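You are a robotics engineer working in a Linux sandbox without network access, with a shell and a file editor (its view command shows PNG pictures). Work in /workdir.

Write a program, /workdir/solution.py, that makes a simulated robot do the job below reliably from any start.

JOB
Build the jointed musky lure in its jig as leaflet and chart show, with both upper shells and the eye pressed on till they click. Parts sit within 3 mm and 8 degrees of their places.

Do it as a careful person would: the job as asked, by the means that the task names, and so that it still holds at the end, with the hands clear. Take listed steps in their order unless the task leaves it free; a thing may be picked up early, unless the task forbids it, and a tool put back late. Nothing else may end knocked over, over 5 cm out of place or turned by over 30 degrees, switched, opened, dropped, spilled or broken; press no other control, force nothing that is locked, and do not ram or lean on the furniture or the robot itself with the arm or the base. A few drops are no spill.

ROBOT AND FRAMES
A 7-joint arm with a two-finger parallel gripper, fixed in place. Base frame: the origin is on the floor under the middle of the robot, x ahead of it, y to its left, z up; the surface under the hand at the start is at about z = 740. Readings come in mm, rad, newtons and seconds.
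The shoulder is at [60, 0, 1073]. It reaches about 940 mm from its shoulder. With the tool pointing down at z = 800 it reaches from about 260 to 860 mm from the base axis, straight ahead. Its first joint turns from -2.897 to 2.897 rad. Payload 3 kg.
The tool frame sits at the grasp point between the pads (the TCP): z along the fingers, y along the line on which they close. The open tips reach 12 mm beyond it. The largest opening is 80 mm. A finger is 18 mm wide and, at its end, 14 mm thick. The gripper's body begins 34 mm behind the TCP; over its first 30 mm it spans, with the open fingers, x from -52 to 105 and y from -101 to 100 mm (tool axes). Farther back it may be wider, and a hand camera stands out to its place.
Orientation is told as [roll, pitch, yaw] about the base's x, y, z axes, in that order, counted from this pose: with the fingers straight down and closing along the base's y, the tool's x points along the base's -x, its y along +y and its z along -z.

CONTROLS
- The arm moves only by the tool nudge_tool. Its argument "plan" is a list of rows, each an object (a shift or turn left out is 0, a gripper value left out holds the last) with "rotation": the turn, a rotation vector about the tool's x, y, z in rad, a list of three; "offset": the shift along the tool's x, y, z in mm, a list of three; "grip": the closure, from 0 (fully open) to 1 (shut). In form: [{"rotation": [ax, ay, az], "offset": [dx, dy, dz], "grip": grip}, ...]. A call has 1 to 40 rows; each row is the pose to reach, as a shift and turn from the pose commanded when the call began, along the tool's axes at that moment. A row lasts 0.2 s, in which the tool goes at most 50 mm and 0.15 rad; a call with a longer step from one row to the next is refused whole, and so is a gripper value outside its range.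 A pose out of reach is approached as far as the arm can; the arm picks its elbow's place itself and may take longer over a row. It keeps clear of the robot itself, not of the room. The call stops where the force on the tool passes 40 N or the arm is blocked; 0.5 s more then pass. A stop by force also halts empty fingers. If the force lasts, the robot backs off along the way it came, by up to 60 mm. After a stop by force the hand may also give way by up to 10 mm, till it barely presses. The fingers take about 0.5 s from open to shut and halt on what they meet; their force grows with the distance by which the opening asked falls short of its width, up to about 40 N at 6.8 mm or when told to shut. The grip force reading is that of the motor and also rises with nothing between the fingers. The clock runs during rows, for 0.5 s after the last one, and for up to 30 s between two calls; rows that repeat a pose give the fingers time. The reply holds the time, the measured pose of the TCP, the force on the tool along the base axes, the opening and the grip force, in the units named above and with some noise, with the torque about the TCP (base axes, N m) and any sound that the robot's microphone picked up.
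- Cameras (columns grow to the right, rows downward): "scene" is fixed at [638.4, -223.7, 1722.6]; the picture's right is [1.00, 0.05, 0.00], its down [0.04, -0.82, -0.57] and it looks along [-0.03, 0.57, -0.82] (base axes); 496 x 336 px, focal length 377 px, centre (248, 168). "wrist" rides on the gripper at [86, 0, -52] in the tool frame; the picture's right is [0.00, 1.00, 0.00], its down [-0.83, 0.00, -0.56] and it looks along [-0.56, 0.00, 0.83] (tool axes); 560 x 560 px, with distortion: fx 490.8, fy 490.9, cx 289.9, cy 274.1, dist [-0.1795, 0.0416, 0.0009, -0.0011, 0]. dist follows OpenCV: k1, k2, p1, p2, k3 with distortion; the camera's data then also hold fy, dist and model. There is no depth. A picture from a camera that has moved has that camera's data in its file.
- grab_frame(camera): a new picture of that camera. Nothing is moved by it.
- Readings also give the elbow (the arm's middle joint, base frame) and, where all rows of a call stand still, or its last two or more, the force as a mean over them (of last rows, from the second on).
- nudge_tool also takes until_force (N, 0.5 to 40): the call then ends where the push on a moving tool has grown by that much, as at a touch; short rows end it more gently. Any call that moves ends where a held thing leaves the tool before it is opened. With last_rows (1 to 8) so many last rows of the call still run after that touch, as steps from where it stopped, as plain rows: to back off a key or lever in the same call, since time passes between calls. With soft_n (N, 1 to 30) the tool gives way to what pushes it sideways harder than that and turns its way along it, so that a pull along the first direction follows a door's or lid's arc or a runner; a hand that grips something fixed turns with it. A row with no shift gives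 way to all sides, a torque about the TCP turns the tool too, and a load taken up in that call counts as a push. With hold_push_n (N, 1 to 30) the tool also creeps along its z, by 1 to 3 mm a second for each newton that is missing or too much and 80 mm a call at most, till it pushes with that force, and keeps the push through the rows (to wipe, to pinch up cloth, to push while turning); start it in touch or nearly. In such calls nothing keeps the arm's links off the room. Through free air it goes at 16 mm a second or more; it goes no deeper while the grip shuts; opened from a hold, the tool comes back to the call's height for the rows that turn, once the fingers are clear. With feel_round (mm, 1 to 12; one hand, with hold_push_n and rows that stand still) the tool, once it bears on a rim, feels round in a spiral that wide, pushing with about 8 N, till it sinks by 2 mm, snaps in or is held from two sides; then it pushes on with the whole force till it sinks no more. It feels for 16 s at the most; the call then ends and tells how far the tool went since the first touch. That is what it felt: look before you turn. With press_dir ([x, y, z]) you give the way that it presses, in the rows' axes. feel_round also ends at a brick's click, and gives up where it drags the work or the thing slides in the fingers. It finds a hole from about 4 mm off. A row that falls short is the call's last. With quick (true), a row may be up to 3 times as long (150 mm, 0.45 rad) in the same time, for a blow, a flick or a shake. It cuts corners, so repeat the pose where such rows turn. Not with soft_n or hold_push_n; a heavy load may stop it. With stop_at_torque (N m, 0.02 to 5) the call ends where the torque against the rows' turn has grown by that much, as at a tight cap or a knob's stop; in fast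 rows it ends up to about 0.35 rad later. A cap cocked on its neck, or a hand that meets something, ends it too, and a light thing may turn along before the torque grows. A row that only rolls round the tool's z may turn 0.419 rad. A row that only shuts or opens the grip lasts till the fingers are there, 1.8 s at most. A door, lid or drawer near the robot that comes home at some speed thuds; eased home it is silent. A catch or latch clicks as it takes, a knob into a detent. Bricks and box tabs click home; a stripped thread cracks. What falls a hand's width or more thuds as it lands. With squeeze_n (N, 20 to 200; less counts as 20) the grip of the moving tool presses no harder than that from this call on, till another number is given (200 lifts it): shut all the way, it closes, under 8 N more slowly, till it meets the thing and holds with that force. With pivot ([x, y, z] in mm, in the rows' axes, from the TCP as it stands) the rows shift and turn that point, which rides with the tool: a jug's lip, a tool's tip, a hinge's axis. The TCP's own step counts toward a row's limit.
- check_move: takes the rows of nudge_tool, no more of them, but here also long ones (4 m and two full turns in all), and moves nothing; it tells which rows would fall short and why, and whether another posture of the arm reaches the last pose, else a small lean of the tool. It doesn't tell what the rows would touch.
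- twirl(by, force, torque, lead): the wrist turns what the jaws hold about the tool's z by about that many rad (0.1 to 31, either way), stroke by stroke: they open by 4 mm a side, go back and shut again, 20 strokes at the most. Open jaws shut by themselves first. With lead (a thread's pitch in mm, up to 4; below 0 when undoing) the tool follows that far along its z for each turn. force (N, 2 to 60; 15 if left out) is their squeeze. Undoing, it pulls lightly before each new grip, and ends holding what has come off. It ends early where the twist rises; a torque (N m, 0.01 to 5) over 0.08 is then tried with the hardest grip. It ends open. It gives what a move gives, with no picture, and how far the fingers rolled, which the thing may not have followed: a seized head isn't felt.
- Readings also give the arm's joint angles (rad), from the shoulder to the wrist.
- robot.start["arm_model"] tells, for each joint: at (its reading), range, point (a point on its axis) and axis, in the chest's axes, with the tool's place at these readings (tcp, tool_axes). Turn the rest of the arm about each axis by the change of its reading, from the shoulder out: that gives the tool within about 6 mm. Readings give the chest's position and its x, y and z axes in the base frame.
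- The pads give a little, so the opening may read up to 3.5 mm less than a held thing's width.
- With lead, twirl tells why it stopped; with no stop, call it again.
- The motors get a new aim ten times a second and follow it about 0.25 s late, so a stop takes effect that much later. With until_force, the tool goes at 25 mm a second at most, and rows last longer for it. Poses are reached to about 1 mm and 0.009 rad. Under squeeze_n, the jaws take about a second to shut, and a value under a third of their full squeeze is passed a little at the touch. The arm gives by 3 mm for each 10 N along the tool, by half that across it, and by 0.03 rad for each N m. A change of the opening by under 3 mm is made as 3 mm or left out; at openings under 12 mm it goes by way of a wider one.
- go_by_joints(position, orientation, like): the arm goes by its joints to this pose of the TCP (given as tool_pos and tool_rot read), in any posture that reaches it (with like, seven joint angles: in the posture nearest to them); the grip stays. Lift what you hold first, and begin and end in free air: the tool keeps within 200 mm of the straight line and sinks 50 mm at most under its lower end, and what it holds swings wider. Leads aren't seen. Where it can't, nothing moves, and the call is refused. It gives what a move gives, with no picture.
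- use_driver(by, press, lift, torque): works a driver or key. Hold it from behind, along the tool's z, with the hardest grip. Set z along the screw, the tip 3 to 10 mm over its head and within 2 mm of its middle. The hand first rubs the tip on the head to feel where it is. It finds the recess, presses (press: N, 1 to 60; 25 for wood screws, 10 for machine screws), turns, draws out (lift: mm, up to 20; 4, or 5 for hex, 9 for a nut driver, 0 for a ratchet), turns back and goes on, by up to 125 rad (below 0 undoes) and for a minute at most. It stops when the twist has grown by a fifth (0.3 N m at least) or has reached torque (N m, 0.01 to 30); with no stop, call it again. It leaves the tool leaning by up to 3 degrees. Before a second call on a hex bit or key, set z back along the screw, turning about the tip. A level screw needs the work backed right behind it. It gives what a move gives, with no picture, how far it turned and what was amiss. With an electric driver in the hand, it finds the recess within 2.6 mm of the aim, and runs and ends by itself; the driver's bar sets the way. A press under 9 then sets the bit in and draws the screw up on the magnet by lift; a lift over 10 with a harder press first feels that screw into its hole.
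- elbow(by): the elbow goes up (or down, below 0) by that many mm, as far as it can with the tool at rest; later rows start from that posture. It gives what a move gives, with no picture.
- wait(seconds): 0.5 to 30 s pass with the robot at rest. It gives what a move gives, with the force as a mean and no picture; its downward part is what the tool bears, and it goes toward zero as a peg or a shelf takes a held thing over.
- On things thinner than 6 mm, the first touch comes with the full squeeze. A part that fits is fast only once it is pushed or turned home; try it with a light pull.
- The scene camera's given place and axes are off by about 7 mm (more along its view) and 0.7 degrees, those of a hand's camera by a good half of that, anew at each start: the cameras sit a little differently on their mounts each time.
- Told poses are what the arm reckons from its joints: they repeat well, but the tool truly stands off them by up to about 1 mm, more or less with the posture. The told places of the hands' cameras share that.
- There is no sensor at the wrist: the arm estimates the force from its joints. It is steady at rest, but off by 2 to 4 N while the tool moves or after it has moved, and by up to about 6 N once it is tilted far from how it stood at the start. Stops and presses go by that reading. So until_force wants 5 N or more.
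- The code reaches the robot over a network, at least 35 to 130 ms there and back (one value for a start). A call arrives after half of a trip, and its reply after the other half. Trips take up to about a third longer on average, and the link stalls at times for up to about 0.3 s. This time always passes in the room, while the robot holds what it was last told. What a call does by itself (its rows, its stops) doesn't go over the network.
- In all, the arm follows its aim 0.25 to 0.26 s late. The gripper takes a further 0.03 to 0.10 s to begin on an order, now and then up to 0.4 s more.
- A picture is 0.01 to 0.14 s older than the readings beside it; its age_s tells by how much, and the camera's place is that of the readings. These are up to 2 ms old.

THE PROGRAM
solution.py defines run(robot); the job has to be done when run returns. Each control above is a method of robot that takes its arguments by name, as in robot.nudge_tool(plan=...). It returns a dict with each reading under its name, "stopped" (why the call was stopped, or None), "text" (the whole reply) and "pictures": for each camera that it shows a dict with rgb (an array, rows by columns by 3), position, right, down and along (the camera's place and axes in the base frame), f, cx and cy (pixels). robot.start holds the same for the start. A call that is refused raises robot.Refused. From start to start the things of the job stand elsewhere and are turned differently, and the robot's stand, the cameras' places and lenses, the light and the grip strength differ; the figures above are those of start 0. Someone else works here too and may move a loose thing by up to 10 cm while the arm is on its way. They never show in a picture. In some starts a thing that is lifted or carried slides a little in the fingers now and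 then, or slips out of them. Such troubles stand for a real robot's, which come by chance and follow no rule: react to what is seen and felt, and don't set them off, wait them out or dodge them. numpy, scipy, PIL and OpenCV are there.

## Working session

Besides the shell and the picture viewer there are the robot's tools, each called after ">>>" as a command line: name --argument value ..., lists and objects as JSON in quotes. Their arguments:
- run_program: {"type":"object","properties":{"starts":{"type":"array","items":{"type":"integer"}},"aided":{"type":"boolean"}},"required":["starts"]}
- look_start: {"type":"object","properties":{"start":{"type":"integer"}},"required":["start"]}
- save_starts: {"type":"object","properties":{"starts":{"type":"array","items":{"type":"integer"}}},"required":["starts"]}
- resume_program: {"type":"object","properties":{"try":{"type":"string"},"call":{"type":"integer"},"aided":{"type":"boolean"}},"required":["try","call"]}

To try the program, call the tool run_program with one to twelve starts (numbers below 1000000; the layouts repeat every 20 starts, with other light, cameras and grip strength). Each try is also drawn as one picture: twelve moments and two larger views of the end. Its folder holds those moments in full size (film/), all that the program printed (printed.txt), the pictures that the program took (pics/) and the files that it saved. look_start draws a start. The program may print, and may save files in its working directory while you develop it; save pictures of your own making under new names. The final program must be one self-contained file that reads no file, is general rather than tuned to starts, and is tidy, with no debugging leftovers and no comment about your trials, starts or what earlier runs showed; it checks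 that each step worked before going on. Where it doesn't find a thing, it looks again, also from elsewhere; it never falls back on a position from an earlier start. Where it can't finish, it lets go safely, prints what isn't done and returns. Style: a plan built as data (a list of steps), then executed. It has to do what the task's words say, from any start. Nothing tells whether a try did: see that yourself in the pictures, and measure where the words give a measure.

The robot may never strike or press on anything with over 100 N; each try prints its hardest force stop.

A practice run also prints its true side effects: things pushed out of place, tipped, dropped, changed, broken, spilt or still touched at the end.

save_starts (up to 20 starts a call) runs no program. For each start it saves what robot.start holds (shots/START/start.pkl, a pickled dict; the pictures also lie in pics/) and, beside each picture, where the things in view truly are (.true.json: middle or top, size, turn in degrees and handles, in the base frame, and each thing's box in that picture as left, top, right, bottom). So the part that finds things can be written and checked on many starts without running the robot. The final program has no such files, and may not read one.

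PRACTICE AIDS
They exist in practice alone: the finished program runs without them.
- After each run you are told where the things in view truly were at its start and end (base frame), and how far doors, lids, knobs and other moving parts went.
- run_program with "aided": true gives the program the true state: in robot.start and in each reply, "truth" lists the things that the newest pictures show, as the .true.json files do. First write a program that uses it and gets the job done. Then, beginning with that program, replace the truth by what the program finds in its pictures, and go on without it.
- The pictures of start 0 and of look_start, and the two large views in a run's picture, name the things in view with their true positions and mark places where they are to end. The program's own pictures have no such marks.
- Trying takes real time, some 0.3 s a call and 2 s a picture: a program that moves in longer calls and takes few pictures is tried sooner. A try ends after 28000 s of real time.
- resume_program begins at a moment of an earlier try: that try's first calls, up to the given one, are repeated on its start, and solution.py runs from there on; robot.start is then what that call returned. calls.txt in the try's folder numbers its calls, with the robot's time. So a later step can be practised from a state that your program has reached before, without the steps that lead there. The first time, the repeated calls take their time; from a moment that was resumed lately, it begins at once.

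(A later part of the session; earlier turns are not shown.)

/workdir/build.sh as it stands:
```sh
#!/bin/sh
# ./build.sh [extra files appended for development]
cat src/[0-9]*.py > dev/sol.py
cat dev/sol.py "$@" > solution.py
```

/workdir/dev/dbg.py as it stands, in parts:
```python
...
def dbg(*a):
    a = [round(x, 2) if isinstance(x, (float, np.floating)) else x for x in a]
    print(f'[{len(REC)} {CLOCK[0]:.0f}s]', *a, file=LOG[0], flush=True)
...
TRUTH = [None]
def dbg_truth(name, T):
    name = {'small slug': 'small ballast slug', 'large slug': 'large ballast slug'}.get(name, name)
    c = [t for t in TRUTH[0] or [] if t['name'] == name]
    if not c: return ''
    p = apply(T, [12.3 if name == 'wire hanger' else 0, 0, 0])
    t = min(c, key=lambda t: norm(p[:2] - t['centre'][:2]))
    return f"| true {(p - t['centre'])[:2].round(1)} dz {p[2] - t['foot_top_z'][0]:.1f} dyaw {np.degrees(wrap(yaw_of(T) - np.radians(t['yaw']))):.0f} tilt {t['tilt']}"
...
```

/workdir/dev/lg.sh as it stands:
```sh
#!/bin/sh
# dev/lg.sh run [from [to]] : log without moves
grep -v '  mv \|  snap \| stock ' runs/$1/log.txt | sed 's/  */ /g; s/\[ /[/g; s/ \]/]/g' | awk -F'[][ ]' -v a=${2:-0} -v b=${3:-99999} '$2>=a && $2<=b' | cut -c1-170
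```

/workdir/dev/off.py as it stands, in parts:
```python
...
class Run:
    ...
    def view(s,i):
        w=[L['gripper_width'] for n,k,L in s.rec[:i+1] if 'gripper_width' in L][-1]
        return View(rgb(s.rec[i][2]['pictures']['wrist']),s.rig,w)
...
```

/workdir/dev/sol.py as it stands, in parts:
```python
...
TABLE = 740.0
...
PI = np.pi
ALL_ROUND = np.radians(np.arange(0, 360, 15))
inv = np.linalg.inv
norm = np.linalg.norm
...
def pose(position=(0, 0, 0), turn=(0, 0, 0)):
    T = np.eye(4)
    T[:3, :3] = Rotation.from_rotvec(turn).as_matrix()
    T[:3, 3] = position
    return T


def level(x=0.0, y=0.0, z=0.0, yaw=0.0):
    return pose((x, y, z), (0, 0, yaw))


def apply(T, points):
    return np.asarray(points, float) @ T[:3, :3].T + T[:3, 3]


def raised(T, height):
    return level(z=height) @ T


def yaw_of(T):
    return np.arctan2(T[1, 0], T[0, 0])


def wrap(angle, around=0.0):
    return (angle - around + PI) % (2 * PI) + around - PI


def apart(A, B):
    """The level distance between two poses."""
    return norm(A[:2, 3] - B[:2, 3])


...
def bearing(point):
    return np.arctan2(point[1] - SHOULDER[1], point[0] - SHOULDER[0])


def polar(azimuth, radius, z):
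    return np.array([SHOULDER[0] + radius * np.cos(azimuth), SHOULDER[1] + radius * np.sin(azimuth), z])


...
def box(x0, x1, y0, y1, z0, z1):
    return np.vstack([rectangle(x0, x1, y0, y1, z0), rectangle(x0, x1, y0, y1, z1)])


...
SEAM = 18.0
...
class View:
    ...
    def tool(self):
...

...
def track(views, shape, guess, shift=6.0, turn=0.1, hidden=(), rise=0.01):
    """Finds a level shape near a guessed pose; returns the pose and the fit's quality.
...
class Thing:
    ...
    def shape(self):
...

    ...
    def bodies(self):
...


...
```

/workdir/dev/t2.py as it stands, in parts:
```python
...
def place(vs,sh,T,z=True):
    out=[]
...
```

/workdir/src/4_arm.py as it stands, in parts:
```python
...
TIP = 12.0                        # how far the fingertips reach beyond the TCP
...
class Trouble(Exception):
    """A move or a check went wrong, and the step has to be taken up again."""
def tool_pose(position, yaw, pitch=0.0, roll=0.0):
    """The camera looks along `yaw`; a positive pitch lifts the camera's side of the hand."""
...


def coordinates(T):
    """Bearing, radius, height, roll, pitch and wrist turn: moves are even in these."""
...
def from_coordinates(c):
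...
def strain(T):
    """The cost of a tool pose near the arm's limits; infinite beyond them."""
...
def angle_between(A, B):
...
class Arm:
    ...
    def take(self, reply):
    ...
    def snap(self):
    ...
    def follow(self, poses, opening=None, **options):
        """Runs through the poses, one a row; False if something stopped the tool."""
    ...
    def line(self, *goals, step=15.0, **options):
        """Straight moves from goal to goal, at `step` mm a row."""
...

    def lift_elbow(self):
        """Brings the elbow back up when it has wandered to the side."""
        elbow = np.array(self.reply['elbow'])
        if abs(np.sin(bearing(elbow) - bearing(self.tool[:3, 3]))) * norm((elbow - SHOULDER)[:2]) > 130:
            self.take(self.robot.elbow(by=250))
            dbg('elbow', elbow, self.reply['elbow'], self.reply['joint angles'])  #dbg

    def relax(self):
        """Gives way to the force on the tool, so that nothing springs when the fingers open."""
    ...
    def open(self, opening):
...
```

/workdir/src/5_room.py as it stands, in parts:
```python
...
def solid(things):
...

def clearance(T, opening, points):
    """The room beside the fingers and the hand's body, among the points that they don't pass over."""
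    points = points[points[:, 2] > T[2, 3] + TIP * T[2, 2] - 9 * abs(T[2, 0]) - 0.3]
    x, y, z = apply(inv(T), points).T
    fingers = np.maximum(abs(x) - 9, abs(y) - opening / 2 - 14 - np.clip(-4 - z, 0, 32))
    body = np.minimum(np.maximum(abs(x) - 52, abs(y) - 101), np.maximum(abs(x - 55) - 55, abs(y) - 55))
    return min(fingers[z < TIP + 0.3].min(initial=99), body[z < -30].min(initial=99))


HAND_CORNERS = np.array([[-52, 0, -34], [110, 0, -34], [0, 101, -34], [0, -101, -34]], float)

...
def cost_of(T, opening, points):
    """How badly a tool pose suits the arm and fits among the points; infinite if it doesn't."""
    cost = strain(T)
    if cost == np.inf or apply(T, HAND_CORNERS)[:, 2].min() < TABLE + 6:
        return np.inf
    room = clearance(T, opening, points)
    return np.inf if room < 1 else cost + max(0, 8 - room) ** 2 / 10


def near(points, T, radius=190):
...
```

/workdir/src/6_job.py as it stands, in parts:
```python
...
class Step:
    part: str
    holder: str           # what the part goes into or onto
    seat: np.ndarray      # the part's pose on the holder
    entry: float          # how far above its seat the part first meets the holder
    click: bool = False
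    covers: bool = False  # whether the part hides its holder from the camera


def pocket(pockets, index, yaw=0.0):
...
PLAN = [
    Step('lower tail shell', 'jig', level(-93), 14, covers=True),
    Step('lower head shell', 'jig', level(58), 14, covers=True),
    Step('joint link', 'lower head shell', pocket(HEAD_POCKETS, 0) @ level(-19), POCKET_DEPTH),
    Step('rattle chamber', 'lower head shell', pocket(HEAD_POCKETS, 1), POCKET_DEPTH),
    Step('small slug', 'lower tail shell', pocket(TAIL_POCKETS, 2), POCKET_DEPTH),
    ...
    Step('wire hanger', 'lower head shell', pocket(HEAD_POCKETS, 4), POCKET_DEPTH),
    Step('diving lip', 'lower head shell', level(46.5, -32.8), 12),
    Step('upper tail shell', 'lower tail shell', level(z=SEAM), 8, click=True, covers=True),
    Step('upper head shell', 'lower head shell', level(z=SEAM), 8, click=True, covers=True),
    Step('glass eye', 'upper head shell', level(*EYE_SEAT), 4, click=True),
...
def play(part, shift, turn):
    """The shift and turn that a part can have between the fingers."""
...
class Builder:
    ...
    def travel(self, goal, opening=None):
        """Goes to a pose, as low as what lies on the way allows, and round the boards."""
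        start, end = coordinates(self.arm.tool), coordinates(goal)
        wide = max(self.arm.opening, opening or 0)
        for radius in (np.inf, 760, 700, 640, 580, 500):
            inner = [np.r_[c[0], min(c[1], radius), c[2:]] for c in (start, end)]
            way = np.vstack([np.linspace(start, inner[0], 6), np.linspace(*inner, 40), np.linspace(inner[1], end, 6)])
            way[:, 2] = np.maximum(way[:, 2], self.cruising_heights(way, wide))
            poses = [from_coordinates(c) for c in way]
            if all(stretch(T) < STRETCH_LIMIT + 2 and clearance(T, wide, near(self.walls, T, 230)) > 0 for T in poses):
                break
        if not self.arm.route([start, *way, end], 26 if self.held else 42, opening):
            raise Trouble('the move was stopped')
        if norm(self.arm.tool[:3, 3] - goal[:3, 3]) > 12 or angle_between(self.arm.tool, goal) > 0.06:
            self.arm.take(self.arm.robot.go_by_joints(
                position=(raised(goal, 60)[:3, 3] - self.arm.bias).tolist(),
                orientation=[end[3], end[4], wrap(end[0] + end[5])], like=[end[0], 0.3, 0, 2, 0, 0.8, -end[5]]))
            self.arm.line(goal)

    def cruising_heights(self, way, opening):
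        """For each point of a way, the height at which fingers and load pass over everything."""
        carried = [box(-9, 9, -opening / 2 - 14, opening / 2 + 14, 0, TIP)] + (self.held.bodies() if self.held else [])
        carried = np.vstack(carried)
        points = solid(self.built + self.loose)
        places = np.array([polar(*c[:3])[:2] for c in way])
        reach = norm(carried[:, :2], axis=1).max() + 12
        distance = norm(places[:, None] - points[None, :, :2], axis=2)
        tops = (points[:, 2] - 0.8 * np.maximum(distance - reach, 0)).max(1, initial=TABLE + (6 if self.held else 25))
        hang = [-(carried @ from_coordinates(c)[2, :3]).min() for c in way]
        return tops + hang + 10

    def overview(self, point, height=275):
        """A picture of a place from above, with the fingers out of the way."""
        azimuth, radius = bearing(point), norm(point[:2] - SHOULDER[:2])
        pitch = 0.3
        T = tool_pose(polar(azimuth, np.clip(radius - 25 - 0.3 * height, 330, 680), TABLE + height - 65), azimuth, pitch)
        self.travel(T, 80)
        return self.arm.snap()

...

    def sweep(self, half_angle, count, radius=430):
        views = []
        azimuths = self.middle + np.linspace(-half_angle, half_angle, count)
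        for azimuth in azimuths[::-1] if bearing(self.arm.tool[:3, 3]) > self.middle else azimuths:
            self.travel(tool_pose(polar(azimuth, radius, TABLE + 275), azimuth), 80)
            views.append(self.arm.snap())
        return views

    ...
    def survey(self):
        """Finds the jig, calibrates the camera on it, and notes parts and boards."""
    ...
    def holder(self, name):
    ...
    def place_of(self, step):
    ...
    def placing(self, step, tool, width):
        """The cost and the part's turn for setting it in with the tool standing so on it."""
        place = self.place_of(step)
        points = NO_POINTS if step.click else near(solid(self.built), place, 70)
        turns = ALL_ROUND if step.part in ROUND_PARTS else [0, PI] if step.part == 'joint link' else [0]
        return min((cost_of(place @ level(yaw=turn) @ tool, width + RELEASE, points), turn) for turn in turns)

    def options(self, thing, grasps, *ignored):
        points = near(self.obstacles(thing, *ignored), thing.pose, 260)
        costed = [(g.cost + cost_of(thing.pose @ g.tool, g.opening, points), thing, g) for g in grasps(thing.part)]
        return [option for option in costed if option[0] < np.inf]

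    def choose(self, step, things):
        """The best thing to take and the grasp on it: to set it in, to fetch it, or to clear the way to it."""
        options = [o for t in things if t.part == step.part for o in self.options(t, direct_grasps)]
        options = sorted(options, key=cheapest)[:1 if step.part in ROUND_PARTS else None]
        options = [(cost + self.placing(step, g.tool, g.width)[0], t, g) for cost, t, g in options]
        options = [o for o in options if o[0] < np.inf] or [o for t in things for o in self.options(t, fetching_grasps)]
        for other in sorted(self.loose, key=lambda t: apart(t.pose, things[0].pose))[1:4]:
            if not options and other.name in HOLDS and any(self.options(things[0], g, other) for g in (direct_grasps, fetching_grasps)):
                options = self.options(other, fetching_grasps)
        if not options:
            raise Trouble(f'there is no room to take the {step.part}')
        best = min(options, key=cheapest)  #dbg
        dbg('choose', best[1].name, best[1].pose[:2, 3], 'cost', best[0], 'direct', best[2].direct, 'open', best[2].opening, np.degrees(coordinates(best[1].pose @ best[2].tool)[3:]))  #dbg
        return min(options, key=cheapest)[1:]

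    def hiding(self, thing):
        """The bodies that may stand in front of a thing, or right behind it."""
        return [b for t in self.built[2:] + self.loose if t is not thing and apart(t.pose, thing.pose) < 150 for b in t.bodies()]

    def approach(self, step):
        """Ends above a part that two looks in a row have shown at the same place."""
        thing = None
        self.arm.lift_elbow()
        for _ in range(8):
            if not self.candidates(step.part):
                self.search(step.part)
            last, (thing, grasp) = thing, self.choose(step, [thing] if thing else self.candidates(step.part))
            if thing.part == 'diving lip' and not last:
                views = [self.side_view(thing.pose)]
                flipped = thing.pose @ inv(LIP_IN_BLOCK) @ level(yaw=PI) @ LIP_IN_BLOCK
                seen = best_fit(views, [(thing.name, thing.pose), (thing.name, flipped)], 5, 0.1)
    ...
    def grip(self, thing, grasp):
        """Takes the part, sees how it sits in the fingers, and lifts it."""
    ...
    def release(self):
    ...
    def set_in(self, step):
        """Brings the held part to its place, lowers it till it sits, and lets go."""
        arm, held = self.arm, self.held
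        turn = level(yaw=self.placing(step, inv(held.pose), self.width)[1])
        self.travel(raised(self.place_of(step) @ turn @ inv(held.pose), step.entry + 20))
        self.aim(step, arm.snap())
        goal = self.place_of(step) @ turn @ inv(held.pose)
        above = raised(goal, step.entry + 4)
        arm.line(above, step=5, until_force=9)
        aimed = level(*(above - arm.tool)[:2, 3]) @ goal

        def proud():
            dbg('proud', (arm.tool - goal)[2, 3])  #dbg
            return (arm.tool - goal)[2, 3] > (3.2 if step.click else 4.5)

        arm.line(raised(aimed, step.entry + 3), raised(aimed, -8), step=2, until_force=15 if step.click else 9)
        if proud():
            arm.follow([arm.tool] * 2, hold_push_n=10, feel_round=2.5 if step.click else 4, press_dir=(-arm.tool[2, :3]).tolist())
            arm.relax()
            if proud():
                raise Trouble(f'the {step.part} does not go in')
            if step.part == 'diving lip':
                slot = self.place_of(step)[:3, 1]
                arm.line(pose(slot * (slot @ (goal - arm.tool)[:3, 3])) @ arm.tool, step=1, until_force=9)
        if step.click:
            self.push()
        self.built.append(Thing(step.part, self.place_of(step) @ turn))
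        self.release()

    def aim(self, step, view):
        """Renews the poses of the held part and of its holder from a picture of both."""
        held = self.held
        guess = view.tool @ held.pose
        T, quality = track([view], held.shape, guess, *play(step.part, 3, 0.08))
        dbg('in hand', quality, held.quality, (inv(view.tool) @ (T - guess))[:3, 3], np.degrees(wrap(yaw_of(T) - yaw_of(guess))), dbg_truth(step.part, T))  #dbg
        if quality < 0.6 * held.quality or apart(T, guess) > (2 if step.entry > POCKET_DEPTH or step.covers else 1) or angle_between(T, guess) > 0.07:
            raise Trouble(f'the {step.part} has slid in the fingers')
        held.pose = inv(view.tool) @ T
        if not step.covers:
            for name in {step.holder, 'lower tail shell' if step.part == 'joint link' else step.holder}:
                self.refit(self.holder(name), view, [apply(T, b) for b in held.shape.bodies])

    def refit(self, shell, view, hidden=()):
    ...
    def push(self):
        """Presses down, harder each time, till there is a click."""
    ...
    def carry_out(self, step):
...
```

```bash
cd /workdir
cp -r src dev/src_013 && python3 - <<'E'
import re
p='/workdir/src/6_job.py'; s=open(p).read()

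s=s.replace('''    covers: bool = False  # whether the part hides its holder from the camera
''','''    covers: bool = False  # whether the part hides its holder from the camera
    slotted: bool = False  # whether it goes in only where the lip's tang meets a slot
''')
s=s.replace("level(46.5, -32.8), 12),","level(46.5, -32.8), 12, slotted=True),")
s=s.replace("Step('upper head shell', 'lower head shell', level(z=SEAM), 8, click=True, covers=True),","Step('upper head shell', 'lower head shell', level(z=SEAM), 8, click=True, covers=True, slotted=True),")

a=s.index("        if norm(self.arm.tool[:3, 3] - goal[:3, 3]) > 12 or angle_between"); b=s.index("    def cruising_heights")
s=s[:a]+'''        if norm(self.arm.tool[:3, 3] - goal[:3, 3]) > 12 or angle_between(self.arm.tool, goal) > 0.06:
            self.arm.change_posture(raised(goal, 60))
            self.arm.line(goal)

'''+s[b:]

a=s.index("    def cruising_heights"); b=s.index("    def overview")
s=s[:a]+'''    def cruising_heights(self, way, opening):
        """For each point of a way, the height at which hand and load pass over everything."""
        fingers = [box(-9, 9, -opening / 2 - 14, opening / 2 + 14, 0, TIP)] + (self.held.bodies() if self.held else [])
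        points = solid(self.built + self.loose)
        places = np.array([polar(*c[:3])[:2] for c in way])
        distance = norm(places[:, None] - points[None, :, :2], axis=2)
        heights = []
        for carried in (np.vstack(fingers), HAND_CORNERS):
            reach = norm(carried[:, :2], axis=1).max() + 12
            tops = (points[:, 2] - 0.8 * np.maximum(distance - reach, 0)).max(1, initial=TABLE + (6 if self.held else 25))
            heights.append(tops + [10 - (carried @ from_coordinates(c)[2, :3]).min() for c in way])
        return np.maximum(*heights)

'''+s[b:]

s=s.replace('''    def sweep(self, half_angle''','''    def look_round(self, point):
        """Pictures of a place from four sides, as far apart as the arm's reach and the boards allow."""
        back = pose(-apply(self.arm.rig.told, [0, 0, 215]))
        poses = [tool_pose(point, bearing(point) + turn, pitch, roll) @ back
                 for turn in ALL_ROUND[::2] for pitch in (0.05, 0.35, 0.6, -0.2) for roll in (0, 0.4, -0.4)]
        costs = np.array([cost_of(T, 80, near(self.walls, T, 230)) + 4 * (1 - abs(T[2, 2])) for T in poses])
        sights = np.array([(T @ self.arm.rig.told)[:3, 2] for T in poses])
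        costs[sights[:, 2] > -0.7] = np.inf
        chosen = []
        for _ in range(4):
            spacing = norm(sights[:, None] - sights[chosen], axis=2).min(1, initial=0.8)
            chosen.append(np.argmin(costs - 8 * spacing))
        views = []
        for T in sorted((poses[i] for i in set(chosen) if costs[i] < np.inf), key=lambda T: coordinates(T)[5]):
            self.travel(T, 80)
            views.append(self.arm.snap())
        return views

    def sweep(self, half_angle''')

a=s.index("        goal = self.place_of(step) @ turn @ inv(held.pose)\n        above"); b=s.index("    def aim(")
s=s[:a]+'''        place = self.place_of(step)
        if step.part == 'diving lip':
            self.lower(step, place @ level(y=-4) @ inv(held.pose))
            self.slide_home(place[:3, 1])
        else:
            self.lower(step, place @ turn @ inv(held.pose))
        if step.click:
            self.push()
        self.built.append(Thing(step.part, place @ turn))
        self.release()

    def lower(self, step, goal):
        """Lowers the held part into its seat: where it catches, a little to either side, and then by feel."""
        arm, lengthwise = self.arm, self.built[0].pose[:3, 0]

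        def proud():
            dbg('proud', (arm.tool - goal)[2, 3], ((arm.tool - goal)[:3, 3] @ self.built[0].pose[:3, :2]))  #dbg
            return (arm.tool - goal)[2, 3] > max(3.2, step.entry / 2)

        arm.line(raised(goal, step.entry + 4), step=5, until_force=9)
        for shift in (0, 0.7, -0.7, 1.4, -1.4) if step.slotted else (0,):
            aimed = pose(shift * lengthwise) @ goal
            arm.line(raised(aimed, step.entry + 3), raised(aimed, -8), step=2, until_force=15 if step.click else 9)
            if not proud():
                return
        arm.line(raised(goal, step.entry + 3), raised(goal, -8), step=2, until_force=9) if step.slotted else None
        arm.follow([arm.tool] * 2, hold_push_n=10, feel_round=2.5 if step.click else 4, press_dir=(-arm.tool[2, :3]).tolist())
        arm.relax()
        if proud():
            raise Trouble(f'the {step.part} does not go in')

    def slide_home(self, inward):
        """Slides the held lip along its slot to the end, and eases it off that."""
        arm = self.arm
        start = arm.tool
        arm.line(raised(pose(11 * inward) @ start, 0.5), step=0.6, until_force=7)
        dbg('slid home', (arm.tool - start)[:3, 3] @ inward)  #dbg
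        arm.line(pose(-0.8 * inward) @ arm.tool)

'''+s[b:]
s=s.replace('''        for shift in (0, 0.7, -0.7, 1.4, -1.4) if step.slotted else (0,):''','''        for shift in (0, 0.7, -0.7, 1.4, -1.4, 0) if step.slotted else (0,):''')
s=s.replace('''        arm.line(raised(goal, step.entry + 3), raised(goal, -8), step=2, until_force=9) if step.slotted else None
''','')

a=s.index("        T, quality = track([view], held.shape, guess, *play(step.part, 3, 0.08))"); b=s.index("        if not step.covers:\n            for name in")
s=s[:a]+'''        if step.part != 'diving lip':
            T, quality = track([view], held.shape, guess, *play(step.part, 7 if step.covers else 3, 0.08))
            dbg('in hand', quality, held.quality, (inv(view.tool) @ (T - guess))[:3, 3], np.degrees(wrap(yaw_of(T) - yaw_of(guess))), dbg_truth(step.part, T))  #dbg
            moved = apart(T, guess) > 1 or angle_between(T, guess) > 0.07
            if quality < 0.6 * held.quality or moved and not (step.covers and quality > 0.8 * held.quality):
                raise Trouble(f'the {step.part} has slid in the fingers')
            held.pose = inv(view.tool) @ T
'''+s[b:]
s=s.replace("self.refit(self.holder(name), view, [apply(T, b) for b in held.shape.bodies])","self.refit(self.holder(name), view, [apply(view.tool, b) for b in held.bodies()])")
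open(p,'w').write(s)

p='/workdir/src/4_arm.py'; s=open(p).read()
s=s.replace('''    def lift_elbow(self):''','''    def change_posture(self, goal):
        """Goes by the joints to a pose that the present posture doesn't reach."""
        azimuth, _, _, roll, pitch, twist = coordinates(goal)
        try:
            self.take(self.robot.go_by_joints(position=(goal[:3, 3] - self.bias).tolist(), orientation=[roll, pitch, wrap(azimuth + twist)],
                                              like=[azimuth, 0.3, 0, 2, 0, 0.8, -twist]))
        except self.robot.Refused:
            raise Trouble('the arm does not get there') from None
        dbg('by joints', self.reply['joint angles'], self.reply['stopped'])  #dbg

    def lift_elbow(self):''')
open(p,'w').write(s)

p='/workdir/src/5_room.py'; s=open(p).read()
a=s.index("    points = points[points[:, 2] > T[2, 3] + TIP"); b=s.index("HAND_CORNERS =")
s=s[:a]+'''    high = points[:, 2] > fingertip_height(T) - 0.3
    x, y, z = apply(inv(T), points).T
    fingers = np.maximum(abs(x) - 9, abs(y) - opening / 2 - 14 - np.clip(-4 - z, 0, 32))
    body = np.minimum(np.maximum(abs(x) - 52, abs(y) - 101), np.maximum(abs(x - 55) - 55, abs(y) - 55))
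    return min(fingers[high & (z < TIP + 0.3)].min(initial=99), body[z < -30].min(initial=99))


'''+s[b:]
s=s.replace('''def clearance(T, opening, points):''','''def fingertip_height(T):
    return T[2, 3] + TIP * T[2, 2] - 9 * abs(T[2, 0])


def clearance(T, opening, points):''')
open(p,'w').write(s)
E
cat > dev/exp3.py <<'E'

def dev_run(robot):
    """drops parts on purpose and looks round; then feels the hand's profile"""
    b = Builder(robot); b.survey(); arm = b.arm
    rng = np.random.default_rng(int(abs(b.built[0].pose[0, 3]) * 100))
    mode = {0: 0, 1: 1, 2: 2, 3: 2}[int(os.environ.get('MODE', MODES.get(round(robot.start['pictures']['scene']['position'][0]), rng.integers(3))))]
    keep = [[0], [0, 1], [0, 1, 2, 3, 4, 6, 8]][mode]
    dbg('mode', mode)
    for i in keep:
        b.carry_out(PLAN[i])
    b.placing = lambda *a: (0, 0)
    drops = open('drops.pkl', 'wb')
    for i in rng.permutation([i for i in range(14) if i not in keep]):
        step = PLAN[i]
        try:
            dbg('===== drop', step.part)
            thing, grasp = b.approach(step); origin = thing.pose; b.grip(thing, grasp)
            seat = b.built[0].pose @ level(rng.uniform(-150, 150), rng.uniform(-20, 20), 9 + step.entry + 20, rng.uniform(-1, 1))
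            goal = raised(arm.tool, 0); goal[:3, 3] += seat[:3, 3] - (arm.tool @ b.held.pose)[:3, 3]
            goal = tool_pose(goal[:3, 3], bearing(goal[:3, 3]) + coordinates(arm.tool)[5])
            away = origin[:3, 3] - seat[:3, 3]; away[2] = 0; away /= norm(away)
            at = pose(away * rng.uniform(10, 75) * (1.6 if 'shell' in step.part else 1)) @ goal
            b.travel(pose(away * 60) @ at)
            rows = [pose(away * d) @ at for d in (50, 30, 5, -20, -40, -50)]
            plan = [{'offset': T[:3, 3].tolist(), 'rotation': Rotation.from_matrix(T[:3, :3]).as_rotvec().tolist()} for T in inv(arm.tool) @ np.array(rows)]
            plan[2]['grip'] = float(np.clip(1 - (b.width + 12) / 80, 0, 1))
            arm.take(robot.nudge_tool(plan=plan))
            guess = arm.tool @ b.held.pose; b.held = None
            guess[:3, 3] += 35 * away; guess[2, 3] = TABLE + 8
            arm.line(raised(arm.tool, 40))
            n = len(REC); b.overview(guess[:3, 3]); b.look_round(guess[:3, 3] + [0, 0, 10])
            pickle.dump((step.part, guess, n, len(REC), [(t.name, t.pose) for t in b.built + b.loose]), drops); drops.flush()
            dbg('dropped', step.part, guess[:2, 3], [(t['centre'], t['tilt']) for t in TRUTH[0] if t['name'].replace(' ballast', '') == step.part])
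        except (Trouble, Unfinished) as e:
            dbg('TROUBLE', e)
            if b.held: arm.open(60); b.held = None
            arm.line(raised(arm.tool, 40))
import os
MODES = {}
E
cat > dev/exp4.py <<'E'

def dev_run(robot):
    """feels the hand's profile at steep pitches"""
    b = Builder(robot); b.survey(); arm = b.arm
    for name, spot, yaw, pitches in (('tangential', polar(b.middle - 0.75, 480, TABLE), b.middle - 0.75 + PI / 2, (0, 30, 45, 55, 62, 70, 78, -20, -28, -36)),
                                     ('other way', polar(b.middle - 0.75, 480, TABLE), b.middle - 0.75 - PI / 2, (55, 70)),
                                     ('inward', polar(b.middle - 0.8, 420, TABLE), b.middle - 0.8, (55, 70))):
        for p in pitches:
            T = tool_pose(spot, yaw, np.radians(p))
            low = apply(T, np.vstack([HAND_CORNERS, box(-9, 9, -9, 9, 0, 12)]))[:, 2].min()
            T = raised(T, TABLE - low)
            b.travel(raised(T, 25), 30)
            arm.line(raised(T, 8)); arm.line(raised(T, -25), step=2, until_force=7)
            dbg('profile', name, p, 'tcp', arm.tool[2, 3] - TABLE, 'model', T[2, 3] - TABLE, 'tip', fingertip_height(arm.tool) - TABLE, 'pitch', np.degrees(coordinates(arm.tool)[4]), arm.reply['joint angles'], arm.reply['elbow'], arm.reply['moment'])
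            if p in (70, -28): robot.grab_frame(camera='scene'); arm.snap()
            arm.line(raised(arm.tool, 50))
        b.travel(tool_pose(spot + [0, 0, 150], yaw))
    jig = b.built[0].pose
    for x, y, turn in ((150, -45, 0), (-150, -45, PI), (145, -45, -PI / 4), (-145, -45, PI + PI / 4), (148, 28, 0), (-148, 28, PI)):
        T = tool_pose(apply(jig, [x, y, 90]), yaw_of(jig) + turn, np.radians(70))
        dbg('pedestal', x, y, turn, 'strain', strain(T), np.degrees(coordinates(T)[5]), clearance(T, 50, near(b.walls, T, 300)))
        if strain(T) < np.inf and clearance(T, 50, near(b.walls, T, 300)) > 20:
            try:
                b.travel(tool_pose(T[:3, 3], yaw_of(jig) + turn)); b.travel(T)
                dbg('  got', (arm.tool - T)[:3, 3], angle_between(arm.tool, T), arm.reply['joint angles'], arm.reply['elbow'], arm.reply['ft_force'])
                robot.grab_frame(camera='scene')
                b.travel(tool_pose(T[:3, 3], yaw_of(jig) + turn))
            except Trouble as e: dbg('TROUBLE', e)
E
./build.sh dev/dbg.py dev/exp4.py && python3 -c "import solution"
```

```text
(no output)
```

>>> run_program --starts '[8]' --aided true

```text
start 8: the program ran to its end; ended at 200 s after 105 calls; force stops 0; side effects: none; picture: runs/014_start8/film.png
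truly, at the start (base frame, mm): lower head shell middle [278.0, 808.0, 749.0], turned -43.0 degrees; lower tail shell middle [417.0, 713.0, 749.0], turned -41.0 degrees; wire hanger middle [261.0, 373.0, 748.0], turned 158.0 degrees; joint link middle [684.0, 476.0, 748.0], turned 135.0 degrees; large ballast slug middle [510.0, 639.0, 748.0], turned 153.0 degrees; small ballast slug middle [552.0, 234.0, 748.0], turned 112.0 degrees; rattle chamber middle [750.0, 242.0, 748.0], turned 83.0 degrees; diving lip middle [712.0, 376.0, 763.0], turned -47.0 degrees; upper head shell middle [656.0, 97.0, 751.0], turned 94.0 degrees; upper tail shell middle [852.0, 151.0, 749.0], turned 172.0 degrees; glass eye middle [814.0, 370.0, 745.0], turned -62.0 degrees; slotted block middle [708.0, 372.0, 747.0], turned -47.0 degrees
truly, at the end (base frame, mm): lower head shell middle [278.0, 808.0, 749.0], turned -43.0 degrees; lower tail shell middle [417.0, 713.0, 749.0], turned -41.0 degrees; wire hanger middle [261.0, 373.0, 748.0], turned 158.0 degrees; joint link middle [684.0, 476.0, 748.0], turned 135.0 degrees; small ballast slug middle [552.0, 234.0, 748.0], turned 112.0 degrees; rattle chamber middle [750.0, 242.0, 748.0], turned 83.0 degrees; diving lip middle [712.0, 376.0, 763.0], turned -47.0 degrees; upper head shell middle [656.0, 97.0, 751.0], turned 94.0 degrees; upper tail shell middle [852.0, 151.0, 749.0], turned 172.0 degrees; glass eye middle [814.0, 370.0, 745.0], turned -62.0 degrees; slotted block middle [708.0, 372.0, 747.0], turned -47.0 degrees; lure chart middle [910.0, 497.0, 873.0], turned -42.0 degrees
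```

```bash
cd /workdir && dev/lg.sh 014_start8 | cut -c1-220; grep -c 'out of reach' runs/014_start8/log.txt; ls runs/014_start8/pics | grep scene; ./build.sh dev/dbg.py dev/exp3.py; cat runs/014_start8/printed.txt
```

```text
[22 34s] calibrated 0.85 [527.36 428.97] -44.94 [-3.14 2.46 5.74] [-0.02 -0.41 0.12] [86.28 -0.03 -52.6] [0.2 0.57 -0.25]
[25 46s] profile tangential 0 tcp 11.95 model 12.0 tip -0.05 pitch 0.0 [0.084, 0.49, 0.03, 2.414, -0.058, 0.237, -1.529] [280.9, 20.9, 1312.9] [0.07, -0.12, 0.11]
[29 53s] profile tangential 30 tcp 14.85 model 14.89 tip -0.05 pitch 30.31 [0.658, 0.56, -0.421, 2.325, -0.695, 0.483, -0.763] [264.0, 115.0, 1300.0] [-0.07, 0.18, 0.08]
[33 59s] profile tangential 45 tcp 14.45 model 14.85 tip -0.39 pitch 45.09 [0.778, 0.642, -0.447, 2.238, -0.803, 0.717, -0.586] [262.0, 149.0, 1282.0] [0.02, 0.27, -0.01]
[37 65s] profile tangential 55 tcp 16.55 model 23.09 tip 2.32 pitch 55.23 [0.838, 0.705, -0.443, 2.178, -0.845, 0.88, -0.517] [260.9, 171.2, 1264.9] [0.02, 0.31, -0.05]
[41 72s] profile tangential 62 tcp 23.85 model 29.95 tip 10.25 pitch 61.82 [0.869, 0.738, -0.44, 2.142, -0.862, 0.997, -0.482] [260.0, 181.9, 1256.9] [-0.09, 0.25, -0.39]
[45 78s] profile tangential 70 tcp 32.55 model 37.24 tip 19.96 pitch 69.79 [0.908, 0.784, -0.438, 2.101, -0.885, 1.127, -0.459] [258.2, 196.0, 1244.0] [0.15, 0.39, -0.34]
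[51 84s] profile tangential 78 tcp 40.65 model 43.79 tip 29.32 pitch 77.81 [0.935, 0.845, -0.435, 2.044, -0.89, 1.262, -0.447] [258.1, 208.9, 1227.1] [0.13, 0.17, -0.41]
[55 93s] profile tangential -20 tcp 14.35 model 14.35 tip 0.01 pitch -19.88 [-0.433, 0.552, 0.466, 2.382, 0.344, 0.321, -2.042] [283.0, -61.8, 1303.1] [0.14, -0.06, 0.09]
[59 100s] profile tangential -28 tcp 14.85 model 21.62 tip 0.03 pitch -28.02 [-0.571, 0.6, 0.564, 2.349, 0.445, 0.405, -2.189] [282.0, -91.0, 1294.0] [0.08, -0.36, -0.11]
[65 108s] profile tangential -36 tcp 15.35 model 37.15 tip 0.36 pitch -35.64 [-0.677, 0.653, 0.625, 2.316, 0.52, 0.49, -2.304] [280.8, -116.2, 1282.9] [-0.15, -0.22, -0.0
[70 122s] profile other way 55 tcp 16.25 model 23.09 tip 1.99 pitch 54.83 [-0.386, 0.66, 0.243, 2.166, 0.979, 0.969, 0.44] [306.0, -78.1, 1274.0] [0.07, -0.42, -0.44]
[74 129s] profile other way 70 tcp 32.75 model 37.24 tip 20.18 pitch 69.9 [-0.478, 0.744, 0.253, 2.079, 0.991, 1.23, 0.398] [312.2, -106.8, 1251.0] [-0.02, -0.22, -0.36]
[81 141s] profile inward 55 tcp 16.15 model 23.09 tip 1.88 pitch 54.77 [-0.105, 0.782, 0.183, 1.861, -0.11, 1.471, 0.091] [340.1, -14.1, 1239.9] [0.01, -0.11, 0.4]
[85 148s] profile inward 70 tcp 32.95 model 37.24 tip 20.38 pitch 69.9 [-0.072, 0.929, 0.166, 1.628, -0.098, 1.819, 0.087] [362.0, -7.9, 1197.0] [0.11, 0.16, 0.27]
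[89 153s] pedestal 150 -45 0 strain 0.4 -73.2 99.0
[91 159s] got [0.16 0.21 -0.15] 0.01 [-0.204, 1.052, 0.572, 1.426, 0.506, 1.492, 0.834] [372.0, -19.1, 1169.0] [-0.5, -1.9, 0.7]
[93 162s] pedestal -150 -45 3.14 strain 0.13 78.27 59.53
[95 172s] got [0.3 0.19 -0.15] 0.0 [1.002, 0.918, 0.372, 1.525, -1.196, 1.782, -0.55] [195.2, 267.0, 1203.8] [3.3, -1.3, -0.5]
[97 176s] pedestal 145 -45 -0.79 strain inf -118.65 99.0
[97 176s] pedestal -145 -45 3.93 strain 0.29 123.74 99.0
[99 182s] got [-0.24 0.52 0.45] 0.0 [0.768, 0.641, 0.489, 2.114, -1.878, 1.333, -0.538] [211.0, 200.0, 1282.9] [0.0, -4.5, 0.0]
[101 185s] pedestal 148 28 0 strain 0.41 -75.13 87.87
[103 196s] got [0.31 -0.47 0.55] 0.0 [-0.026, 1.267, 0.545, 0.983, 0.508, 1.621, 0.97] [384.1, 34.0, 1099.9] [0.8, -1.7, 0.2]
[105 200s] pedestal -148 28 3.14 strain 0.13 79.7 11.89
0
000_scene.json
000_scene.png
056_scene.json
056_scene.png
073_scene.json
073_scene.png
091_scene.json
091_scene.png
104_scene.json
104_scene.png
111_scene.json
111_scene.png
116_scene.json
116_scene.png
121_scene.json
121_scene.png
126_scene.json
126_scene.png
```

```bash
cd /workdir
python3 - <<'E'
p='/workdir/src/5_room.py'; s=open(p).read()
s=s.replace('''    return min(fingers[high & (z < TIP + 0.3)].min(initial=99), body[z < -30].min(initial=99))''','''    behind = z < -30 - np.clip((x - 74) / 1.4, 0, 22) - np.clip((-44 - x) / 0.7, 0, 10)
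    return min(fingers[high & (z < TIP + 0.3)].min(initial=99), body[behind].min(initial=99))''')
s=s.replace("HAND_CORNERS = np.array([[-52, 0, -34], [110, 0, -34], [0, 101, -34], [0, -101, -34]], float)","HAND_CORNERS = np.array([[-51, 0, -44], [105, 0, -56], [0, 101, -34], [0, -101, -34]], float)")
s=s.replace("apply(T, HAND_CORNERS)[:, 2].min() < TABLE + 6:","apply(T, HAND_CORNERS)[:, 2].min() < TABLE + 2.5:")
open(p,'w').write(s)
E
./build.sh dev/dbg.py dev/exp3.py && python3 -c "import solution"
```

```text
(no output)
```

>>> run_program --starts '[1,4,7,8]' --aided true

```text
start 1: the program ran to its end; ended at 531 s after 349 calls; force stops 1, the hardest at 40 N; side effects: none; picture: runs/015_start1/film.png
truly, at the start (base frame, mm): lower head shell middle [229.0, 395.0, 749.0], turned 66.0 degrees; lower tail shell middle [374.0, 712.0, 749.0], turned 136.0 degrees; wire hanger middle [297.0, 603.0, 748.0], turned -66.0 degrees; wire hanger middle [121.0, 716.0, 748.0], turned -102.0 degrees; joint link middle [549.0, 608.0, 748.0], turned -39.0 degrees; large ballast slug middle [666.0, 227.0, 748.0], turned 22.0 degrees; small ballast slug middle [729.0, 295.0, 748.0], turned 23.0 degrees; rattle chamber middle [392.0, 384.0, 748.0], turned 5.0 degrees; upper head shell middle [407.0, 205.0, 751.0], turned 157.0 degrees; upper tail shell middle [797.0, 336.0, 749.0], turned 101.0 degrees; glass eye middle [576.0, 242.0, 745.0], turned -61.0 degrees; slotted block middle [606.0, 525.0, 747.0], turned -77.0 degrees
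truly, at the end (base frame, mm): lower head shell middle [533.0, 422.0, 761.0], turned -46.0 degrees; lower tail shell middle [426.0, 530.0, 761.0], turned -45.0 degrees; wire hanger middle [527.0, 394.0, 769.0], turned -134.0 degrees; wire hanger middle [488.0, 482.0, 777.0], turned -18.0 degrees; wire hanger middle [391.0, 563.0, 769.0], turned 136.0 degrees; wire hanger middle [510.0, 580.0, 746.0], turned -60.0 degrees; joint link middle [467.0, 488.0, 769.0], turned 134.0 degrees; large ballast slug middle [554.0, 402.0, 778.0], turned 48.0 degrees; small ballast slug middle [433.0, 518.0, 769.0], turned 83.0 degrees; rattle chamber middle [505.0, 458.0, 769.0], turned 19.0 degrees; diving lip middle [582.0, 454.0, 750.0], turned 45.0 degrees; upper head shell middle [473.0, 357.0, 759.0], turned 165.0 degrees; upper tail shell middle [614.0, 327.0, 756.0], turned 55.0 degrees; glass eye middle [467.0, 471.0, 775.0], turned -30.0 degrees; slotted block middle [606.0, 525.0, 747.0], turned -77.0 degrees; lure chart middle [881.0, 541.0, 873.0], turned -40.0 degrees
Trying again: the arm does not get there.

start 4: the program crashed; ended at 157 s after 100 calls; force stops 0; side effects: none; picture: runs/015_start4/film.png
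truly, at the start (base frame, mm): lower head shell middle [229.0, 414.0, 749.0], turned -29.0 degrees; lower tail shell middle [396.0, 672.0, 749.0], turned 18.0 degrees; wire hanger middle [284.0, 789.0, 748.0], turned 140.0 degrees; wire hanger middle [376.0, 391.0, 748.0], turned 119.0 degrees; wire hanger middle [477.0, 612.0, 748.0], turned -112.0 degrees; wire hanger middle [220.0, 822.0, 748.0], turned 76.0 degrees; joint link middle [294.0, 697.0, 748.0], turned 156.0 degrees; large ballast slug middle [579.0, 577.0, 748.0], turned -93.0 degrees; small ballast slug middle [702.0, 306.0, 748.0], turned -56.0 degrees; rattle chamber middle [757.0, 383.0, 748.0], turned 31.0 degrees; diving lip middle [718.0, 456.0, 763.0], turned -33.0 degrees; upper head shell middle [690.0, 207.0, 751.0], turned 126.0 degrees; upper tail shell middle [662.0, 98.0, 749.0], turned 122.0 degrees; glass eye middle [761.0, 245.0, 745.0], turned 25.0 degrees
truly, at the end (base frame, mm): 
Traceback (most recent call last):
  File "solution.py", line 1519, in run
    globals().get('dev_run', _run)(Recorder(robot))
    ~~~~~~~~~~~~~~~~~~~~~~~~~~~~~~^^^^^^^^^^^^^^^^^
  File "solution.py", line 1556, in dev_run
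    dbg('dropped', step.part, guess[:2, 3], [(t['centre'], t['tilt']) for t in TRUTH[0] if t['name'].replace(' ballast', '') == step.part])
                                                                               ~~~~~^^^
TypeError: 'NoneType' object is not iterable

start 7: the program ran to its end; ended at 492 s after 299 calls; force stops 0; side effects: none; picture: runs/015_start7/film.png
truly, at the start (base frame, mm): lower head shell middle [186.0, 701.0, 749.0], turned -45.0 degrees; lower tail shell middle [88.0, 664.0, 749.0], turned -25.0 degrees; joint link middle [458.0, 647.0, 748.0], turned 82.0 degrees; large ballast slug middle [357.0, 450.0, 748.0], turned -21.0 degrees; small ballast slug middle [633.0, 355.0, 748.0], turned -178.0 degrees; rattle chamber middle [689.0, 328.0, 748.0], turned -34.0 degrees; diving lip middle [589.0, 572.0, 763.0], turned -61.0 degrees; upper head shell middle [490.0, 266.0, 751.0], turned 127.0 degrees; upper tail shell middle [758.0, 227.0, 749.0], turned 113.0 degrees; glass eye middle [525.0, 591.0, 745.0], turned -79.0 degrees; slotted block middle [585.0, 570.0, 747.0], turned -61.0 degrees
truly, at the end (base frame, mm): lower head shell middle [428.0, 615.0, 763.0], turned -59.0 degrees; lower tail shell middle [390.0, 565.0, 761.0], turned -44.0 degrees; wire hanger middle [461.0, 591.0, 746.0], turned 63.0 degrees; wire hanger middle [391.0, 632.0, 752.0], turned 30.0 degrees; wire hanger middle [336.0, 665.0, 748.0], turned 106.0 degrees; wire hanger middle [344.0, 630.0, 753.0], turned 162.0 degrees; joint link middle [445.0, 608.0, 748.0], turned 88.0 degrees; large ballast slug middle [435.0, 443.0, 760.0], turned -33.0 degrees; small ballast slug middle [712.0, 530.0, 748.0], turned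 47.0 degrees; rattle chamber middle [480.0, 631.0, 749.0], turned -80.0 degrees; diving lip middle [411.0, 587.0, 784.0], turned -51.0 degrees; upper head shell middle [370.0, 522.0, 772.0], turned 139.0 degrees; upper tail shell middle [472.0, 487.0, 775.0], turned 148.0 degrees; slotted block middle [585.0, 570.0, 747.0], turned -61.0 degrees; leaflet middle [504.0, 895.0, 873.0], turned -51.0 degrees; lure chart middle [831.0, 566.0, 873.0], turned -40.0 degrees

start 8: the program ran to its end; ended at 445 s after 284 calls; force stops 0; side effects: none; picture: runs/015_start8/film.png
truly, at the start (base frame, mm): lower head shell middle [278.0, 808.0, 749.0], turned -43.0 degrees; lower tail shell middle [417.0, 713.0, 749.0], turned -41.0 degrees; wire hanger middle [261.0, 373.0, 748.0], turned 158.0 degrees; joint link middle [684.0, 476.0, 748.0], turned 135.0 degrees; large ballast slug middle [510.0, 639.0, 748.0], turned 153.0 degrees; small ballast slug middle [552.0, 234.0, 748.0], turned 112.0 degrees; rattle chamber middle [750.0, 242.0, 748.0], turned 83.0 degrees; diving lip middle [712.0, 376.0, 763.0], turned -47.0 degrees; upper head shell middle [656.0, 97.0, 751.0], turned 94.0 degrees; upper tail shell middle [852.0, 151.0, 749.0], turned 172.0 degrees; glass eye middle [814.0, 370.0, 745.0], turned -62.0 degrees; slotted block middle [708.0, 372.0, 747.0], turned -47.0 degrees
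truly, at the end (base frame, mm): lower head shell middle [568.0, 387.0, 761.0], turned -45.0 degrees; lower tail shell middle [461.0, 494.0, 761.0], turned -46.0 degrees; wire hanger middle [427.0, 527.0, 769.0], turned 136.0 degrees; wire hanger middle [460.0, 530.0, 764.0], turned 133.0 degrees; wire hanger middle [352.0, 495.0, 746.0], turned 120.0 degrees; joint link middle [502.0, 453.0, 769.0], turned -46.0 degrees; large ballast slug middle [528.0, 519.0, 750.0], turned 94.0 degrees; small ballast slug middle [469.0, 482.0, 769.0], turned 171.0 degrees; rattle chamber middle [540.0, 422.0, 769.0], turned 143.0 degrees; diving lip middle [477.0, 534.0, 754.0], turned -162.0 degrees; upper head shell middle [576.0, 260.0, 758.0], turned 147.0 degrees; upper tail shell middle [732.0, 302.0, 749.0], turned -170.0 degrees; glass eye middle [685.0, 350.0, 745.0], turned -34.0 degrees; leaflet middle [588.0, 802.0, 873.0], turned -44.0 degrees; slotted block middle [708.0, 372.0, 747.0], turned -47.0 degrees
```

```bash
cd /workdir; for s in 1 4 7 8; do echo == $s; grep -h 'mode\|dropped\|TROUBLE\|by joints\|out of reach\|over 40\|passed 40' runs/015_start$s/log.txt | cut -c1-230; done; grep -n 'stopped' runs/015_start1/log.txt | grep -v 'as much as was asked\|sank' | cut -c1-300
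```

```text
== 1
[22 35s] mode 2
[69 114s]     mv [-183.   287.8 1014.6] err [-11.5  38.8  -0.4] F [-0.7, 1.0, -0.8] w 79.5 q 1.99 0.91 out of reach, approached as far as the arm can: row 8 (row 8: the arm would meet the robot's body; short by 9.0 mm and 0.017 ra
[69 114s] TROUBLE the arm does not get there
[226 342s] dropped upper tail shell [608.67 349.81] [([614.0, 327.0, 756.0], 22)]
[246 374s] dropped large slug [532.62 435.48] [([554.0, 402.0, 778.0], 0)]
[266 406s] dropped upper head shell [524.21 384.16] [([494.0, 342.0, 759.0], 13)]
[286 434s] dropped wire hanger [474.68 558.6 ] [([527.0, 394.0, 769.0], 0), ([391.0, 564.0, 769.0], 0), ([510.0, 580.0, 746.0], 16)]
[306 466s] dropped glass eye [448.67 507.46] [([467.0, 470.0, 775.0], 0)]
[328 500s] dropped diving lip [575.67 388.58] [([582.0, 454.0, 750.0], 104)]
[348 531s] dropped wire hanger [501.83 447.96] [([527.0, 394.0, 769.0], 0), ([488.0, 482.0, 777.0], 49), ([391.0, 563.0, 769.0], 0), ([510.0, 580.0, 746.0], 16)]
== 4
[22 35s] mode 0
[60 92s] dropped large slug [592.3  397.31] [([599.0, 477.0, 748.0], 0)]
[80 125s] dropped upper tail shell [526.5  381.02] [([531.0, 335.0, 762.0], 15)]
== 7
[22 36s] mode 0
[56 94s] dropped joint link [422.18 569.39] [([443.0, 607.0, 748.0], 0)]
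[76 125s] dropped large slug [468.56 435.43] [([435.0, 444.0, 760.0], 0)]
[96 157s] dropped wire hanger [378.42 560.34] [([393.0, 632.0, 752.0], 90)]
[116 188s] dropped wire hanger [387.5  559.67] [([395.0, 633.0, 752.0], 90), ([345.0, 632.0, 753.0], 90)]
[136 222s] dropped wire hanger [365.41 613.07] [([395.0, 633.0, 752.0], 90), ([336.0, 665.0, 748.0], 0), ([344.0, 630.0, 753.0], 90)]
[156 256s] dropped rattle chamber [387.14 581.02] [([480.0, 631.0, 749.0], 90)]
[177 290s] dropped small slug [578.72 374.99] [([712.0, 530.0, 748.0], 90)]
[197 324s] dropped wire hanger [448.1 544.5] [([433.0, 560.0, 766.0], 90), ([395.0, 633.0, 752.0], 90), ([336.0, 665.0, 748.0], 0), ([344.0, 630.0, 753.0], 90)]
[217 358s] dropped upper head shell [374.29 582.81] [([375.0, 524.0, 773.0], 18)]
[237 391s] dropped lower head shell [416.09 550.88] [([428.0, 614.0, 763.0], 5)]
[257 422s] dropped glass eye [434.26 567.02] [([537.0, 615.0, 745.0], 0)]
[277 457s] dropped upper tail shell [428.8  516.63] [([472.0, 487.0, 775.0], 39)]
[299 492s] dropped diving lip [369.62 593.05] [([411.0, 587.0, 784.0], 19)]
== 8
[22 35s] mode 2
[162 255s] dropped wire hanger [482.62 484.78] [([427.0, 528.0, 769.0], 0), ([464.0, 519.0, 778.0], 0), ([195.0, 490.0, 748.0], 0)]
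[184 288s] dropped diving lip [488.78 484.86] [([477.0, 534.0, 754.0], 90)]
[204 320s] dropped upper head shell [583.81 318.95] [([576.0, 260.0, 758.0], 17)]
[224 351s] dropped glass eye [675.26 349.17] [([690.0, 338.0, 745.0], 180)]
[244 381s] dropped large slug [487.98 474.32] [([528.0, 519.0, 750.0], 90)]
[264 413s] dropped upper tail shell [702.73 281.24] [([732.0, 302.0, 749.0], 180)]
[284 445s] dropped wire hanger [381.78 507.34] [([427.0, 527.0, 769.0], 0), ([460.0, 530.0, 764.0], 164), ([352.0, 495.0, 746.0], 90)]
40:[33 60s]     mv [432.3 523.  768.3] err [-0.   0.5  8.3] F [0.7, 1.1, -0.7] w 37.7 q -0.12 1.65 stopped in row 12: the force on the tool passed its limit at 40 N (the readings are from after the stop); the commanded pose is now the measured one
```

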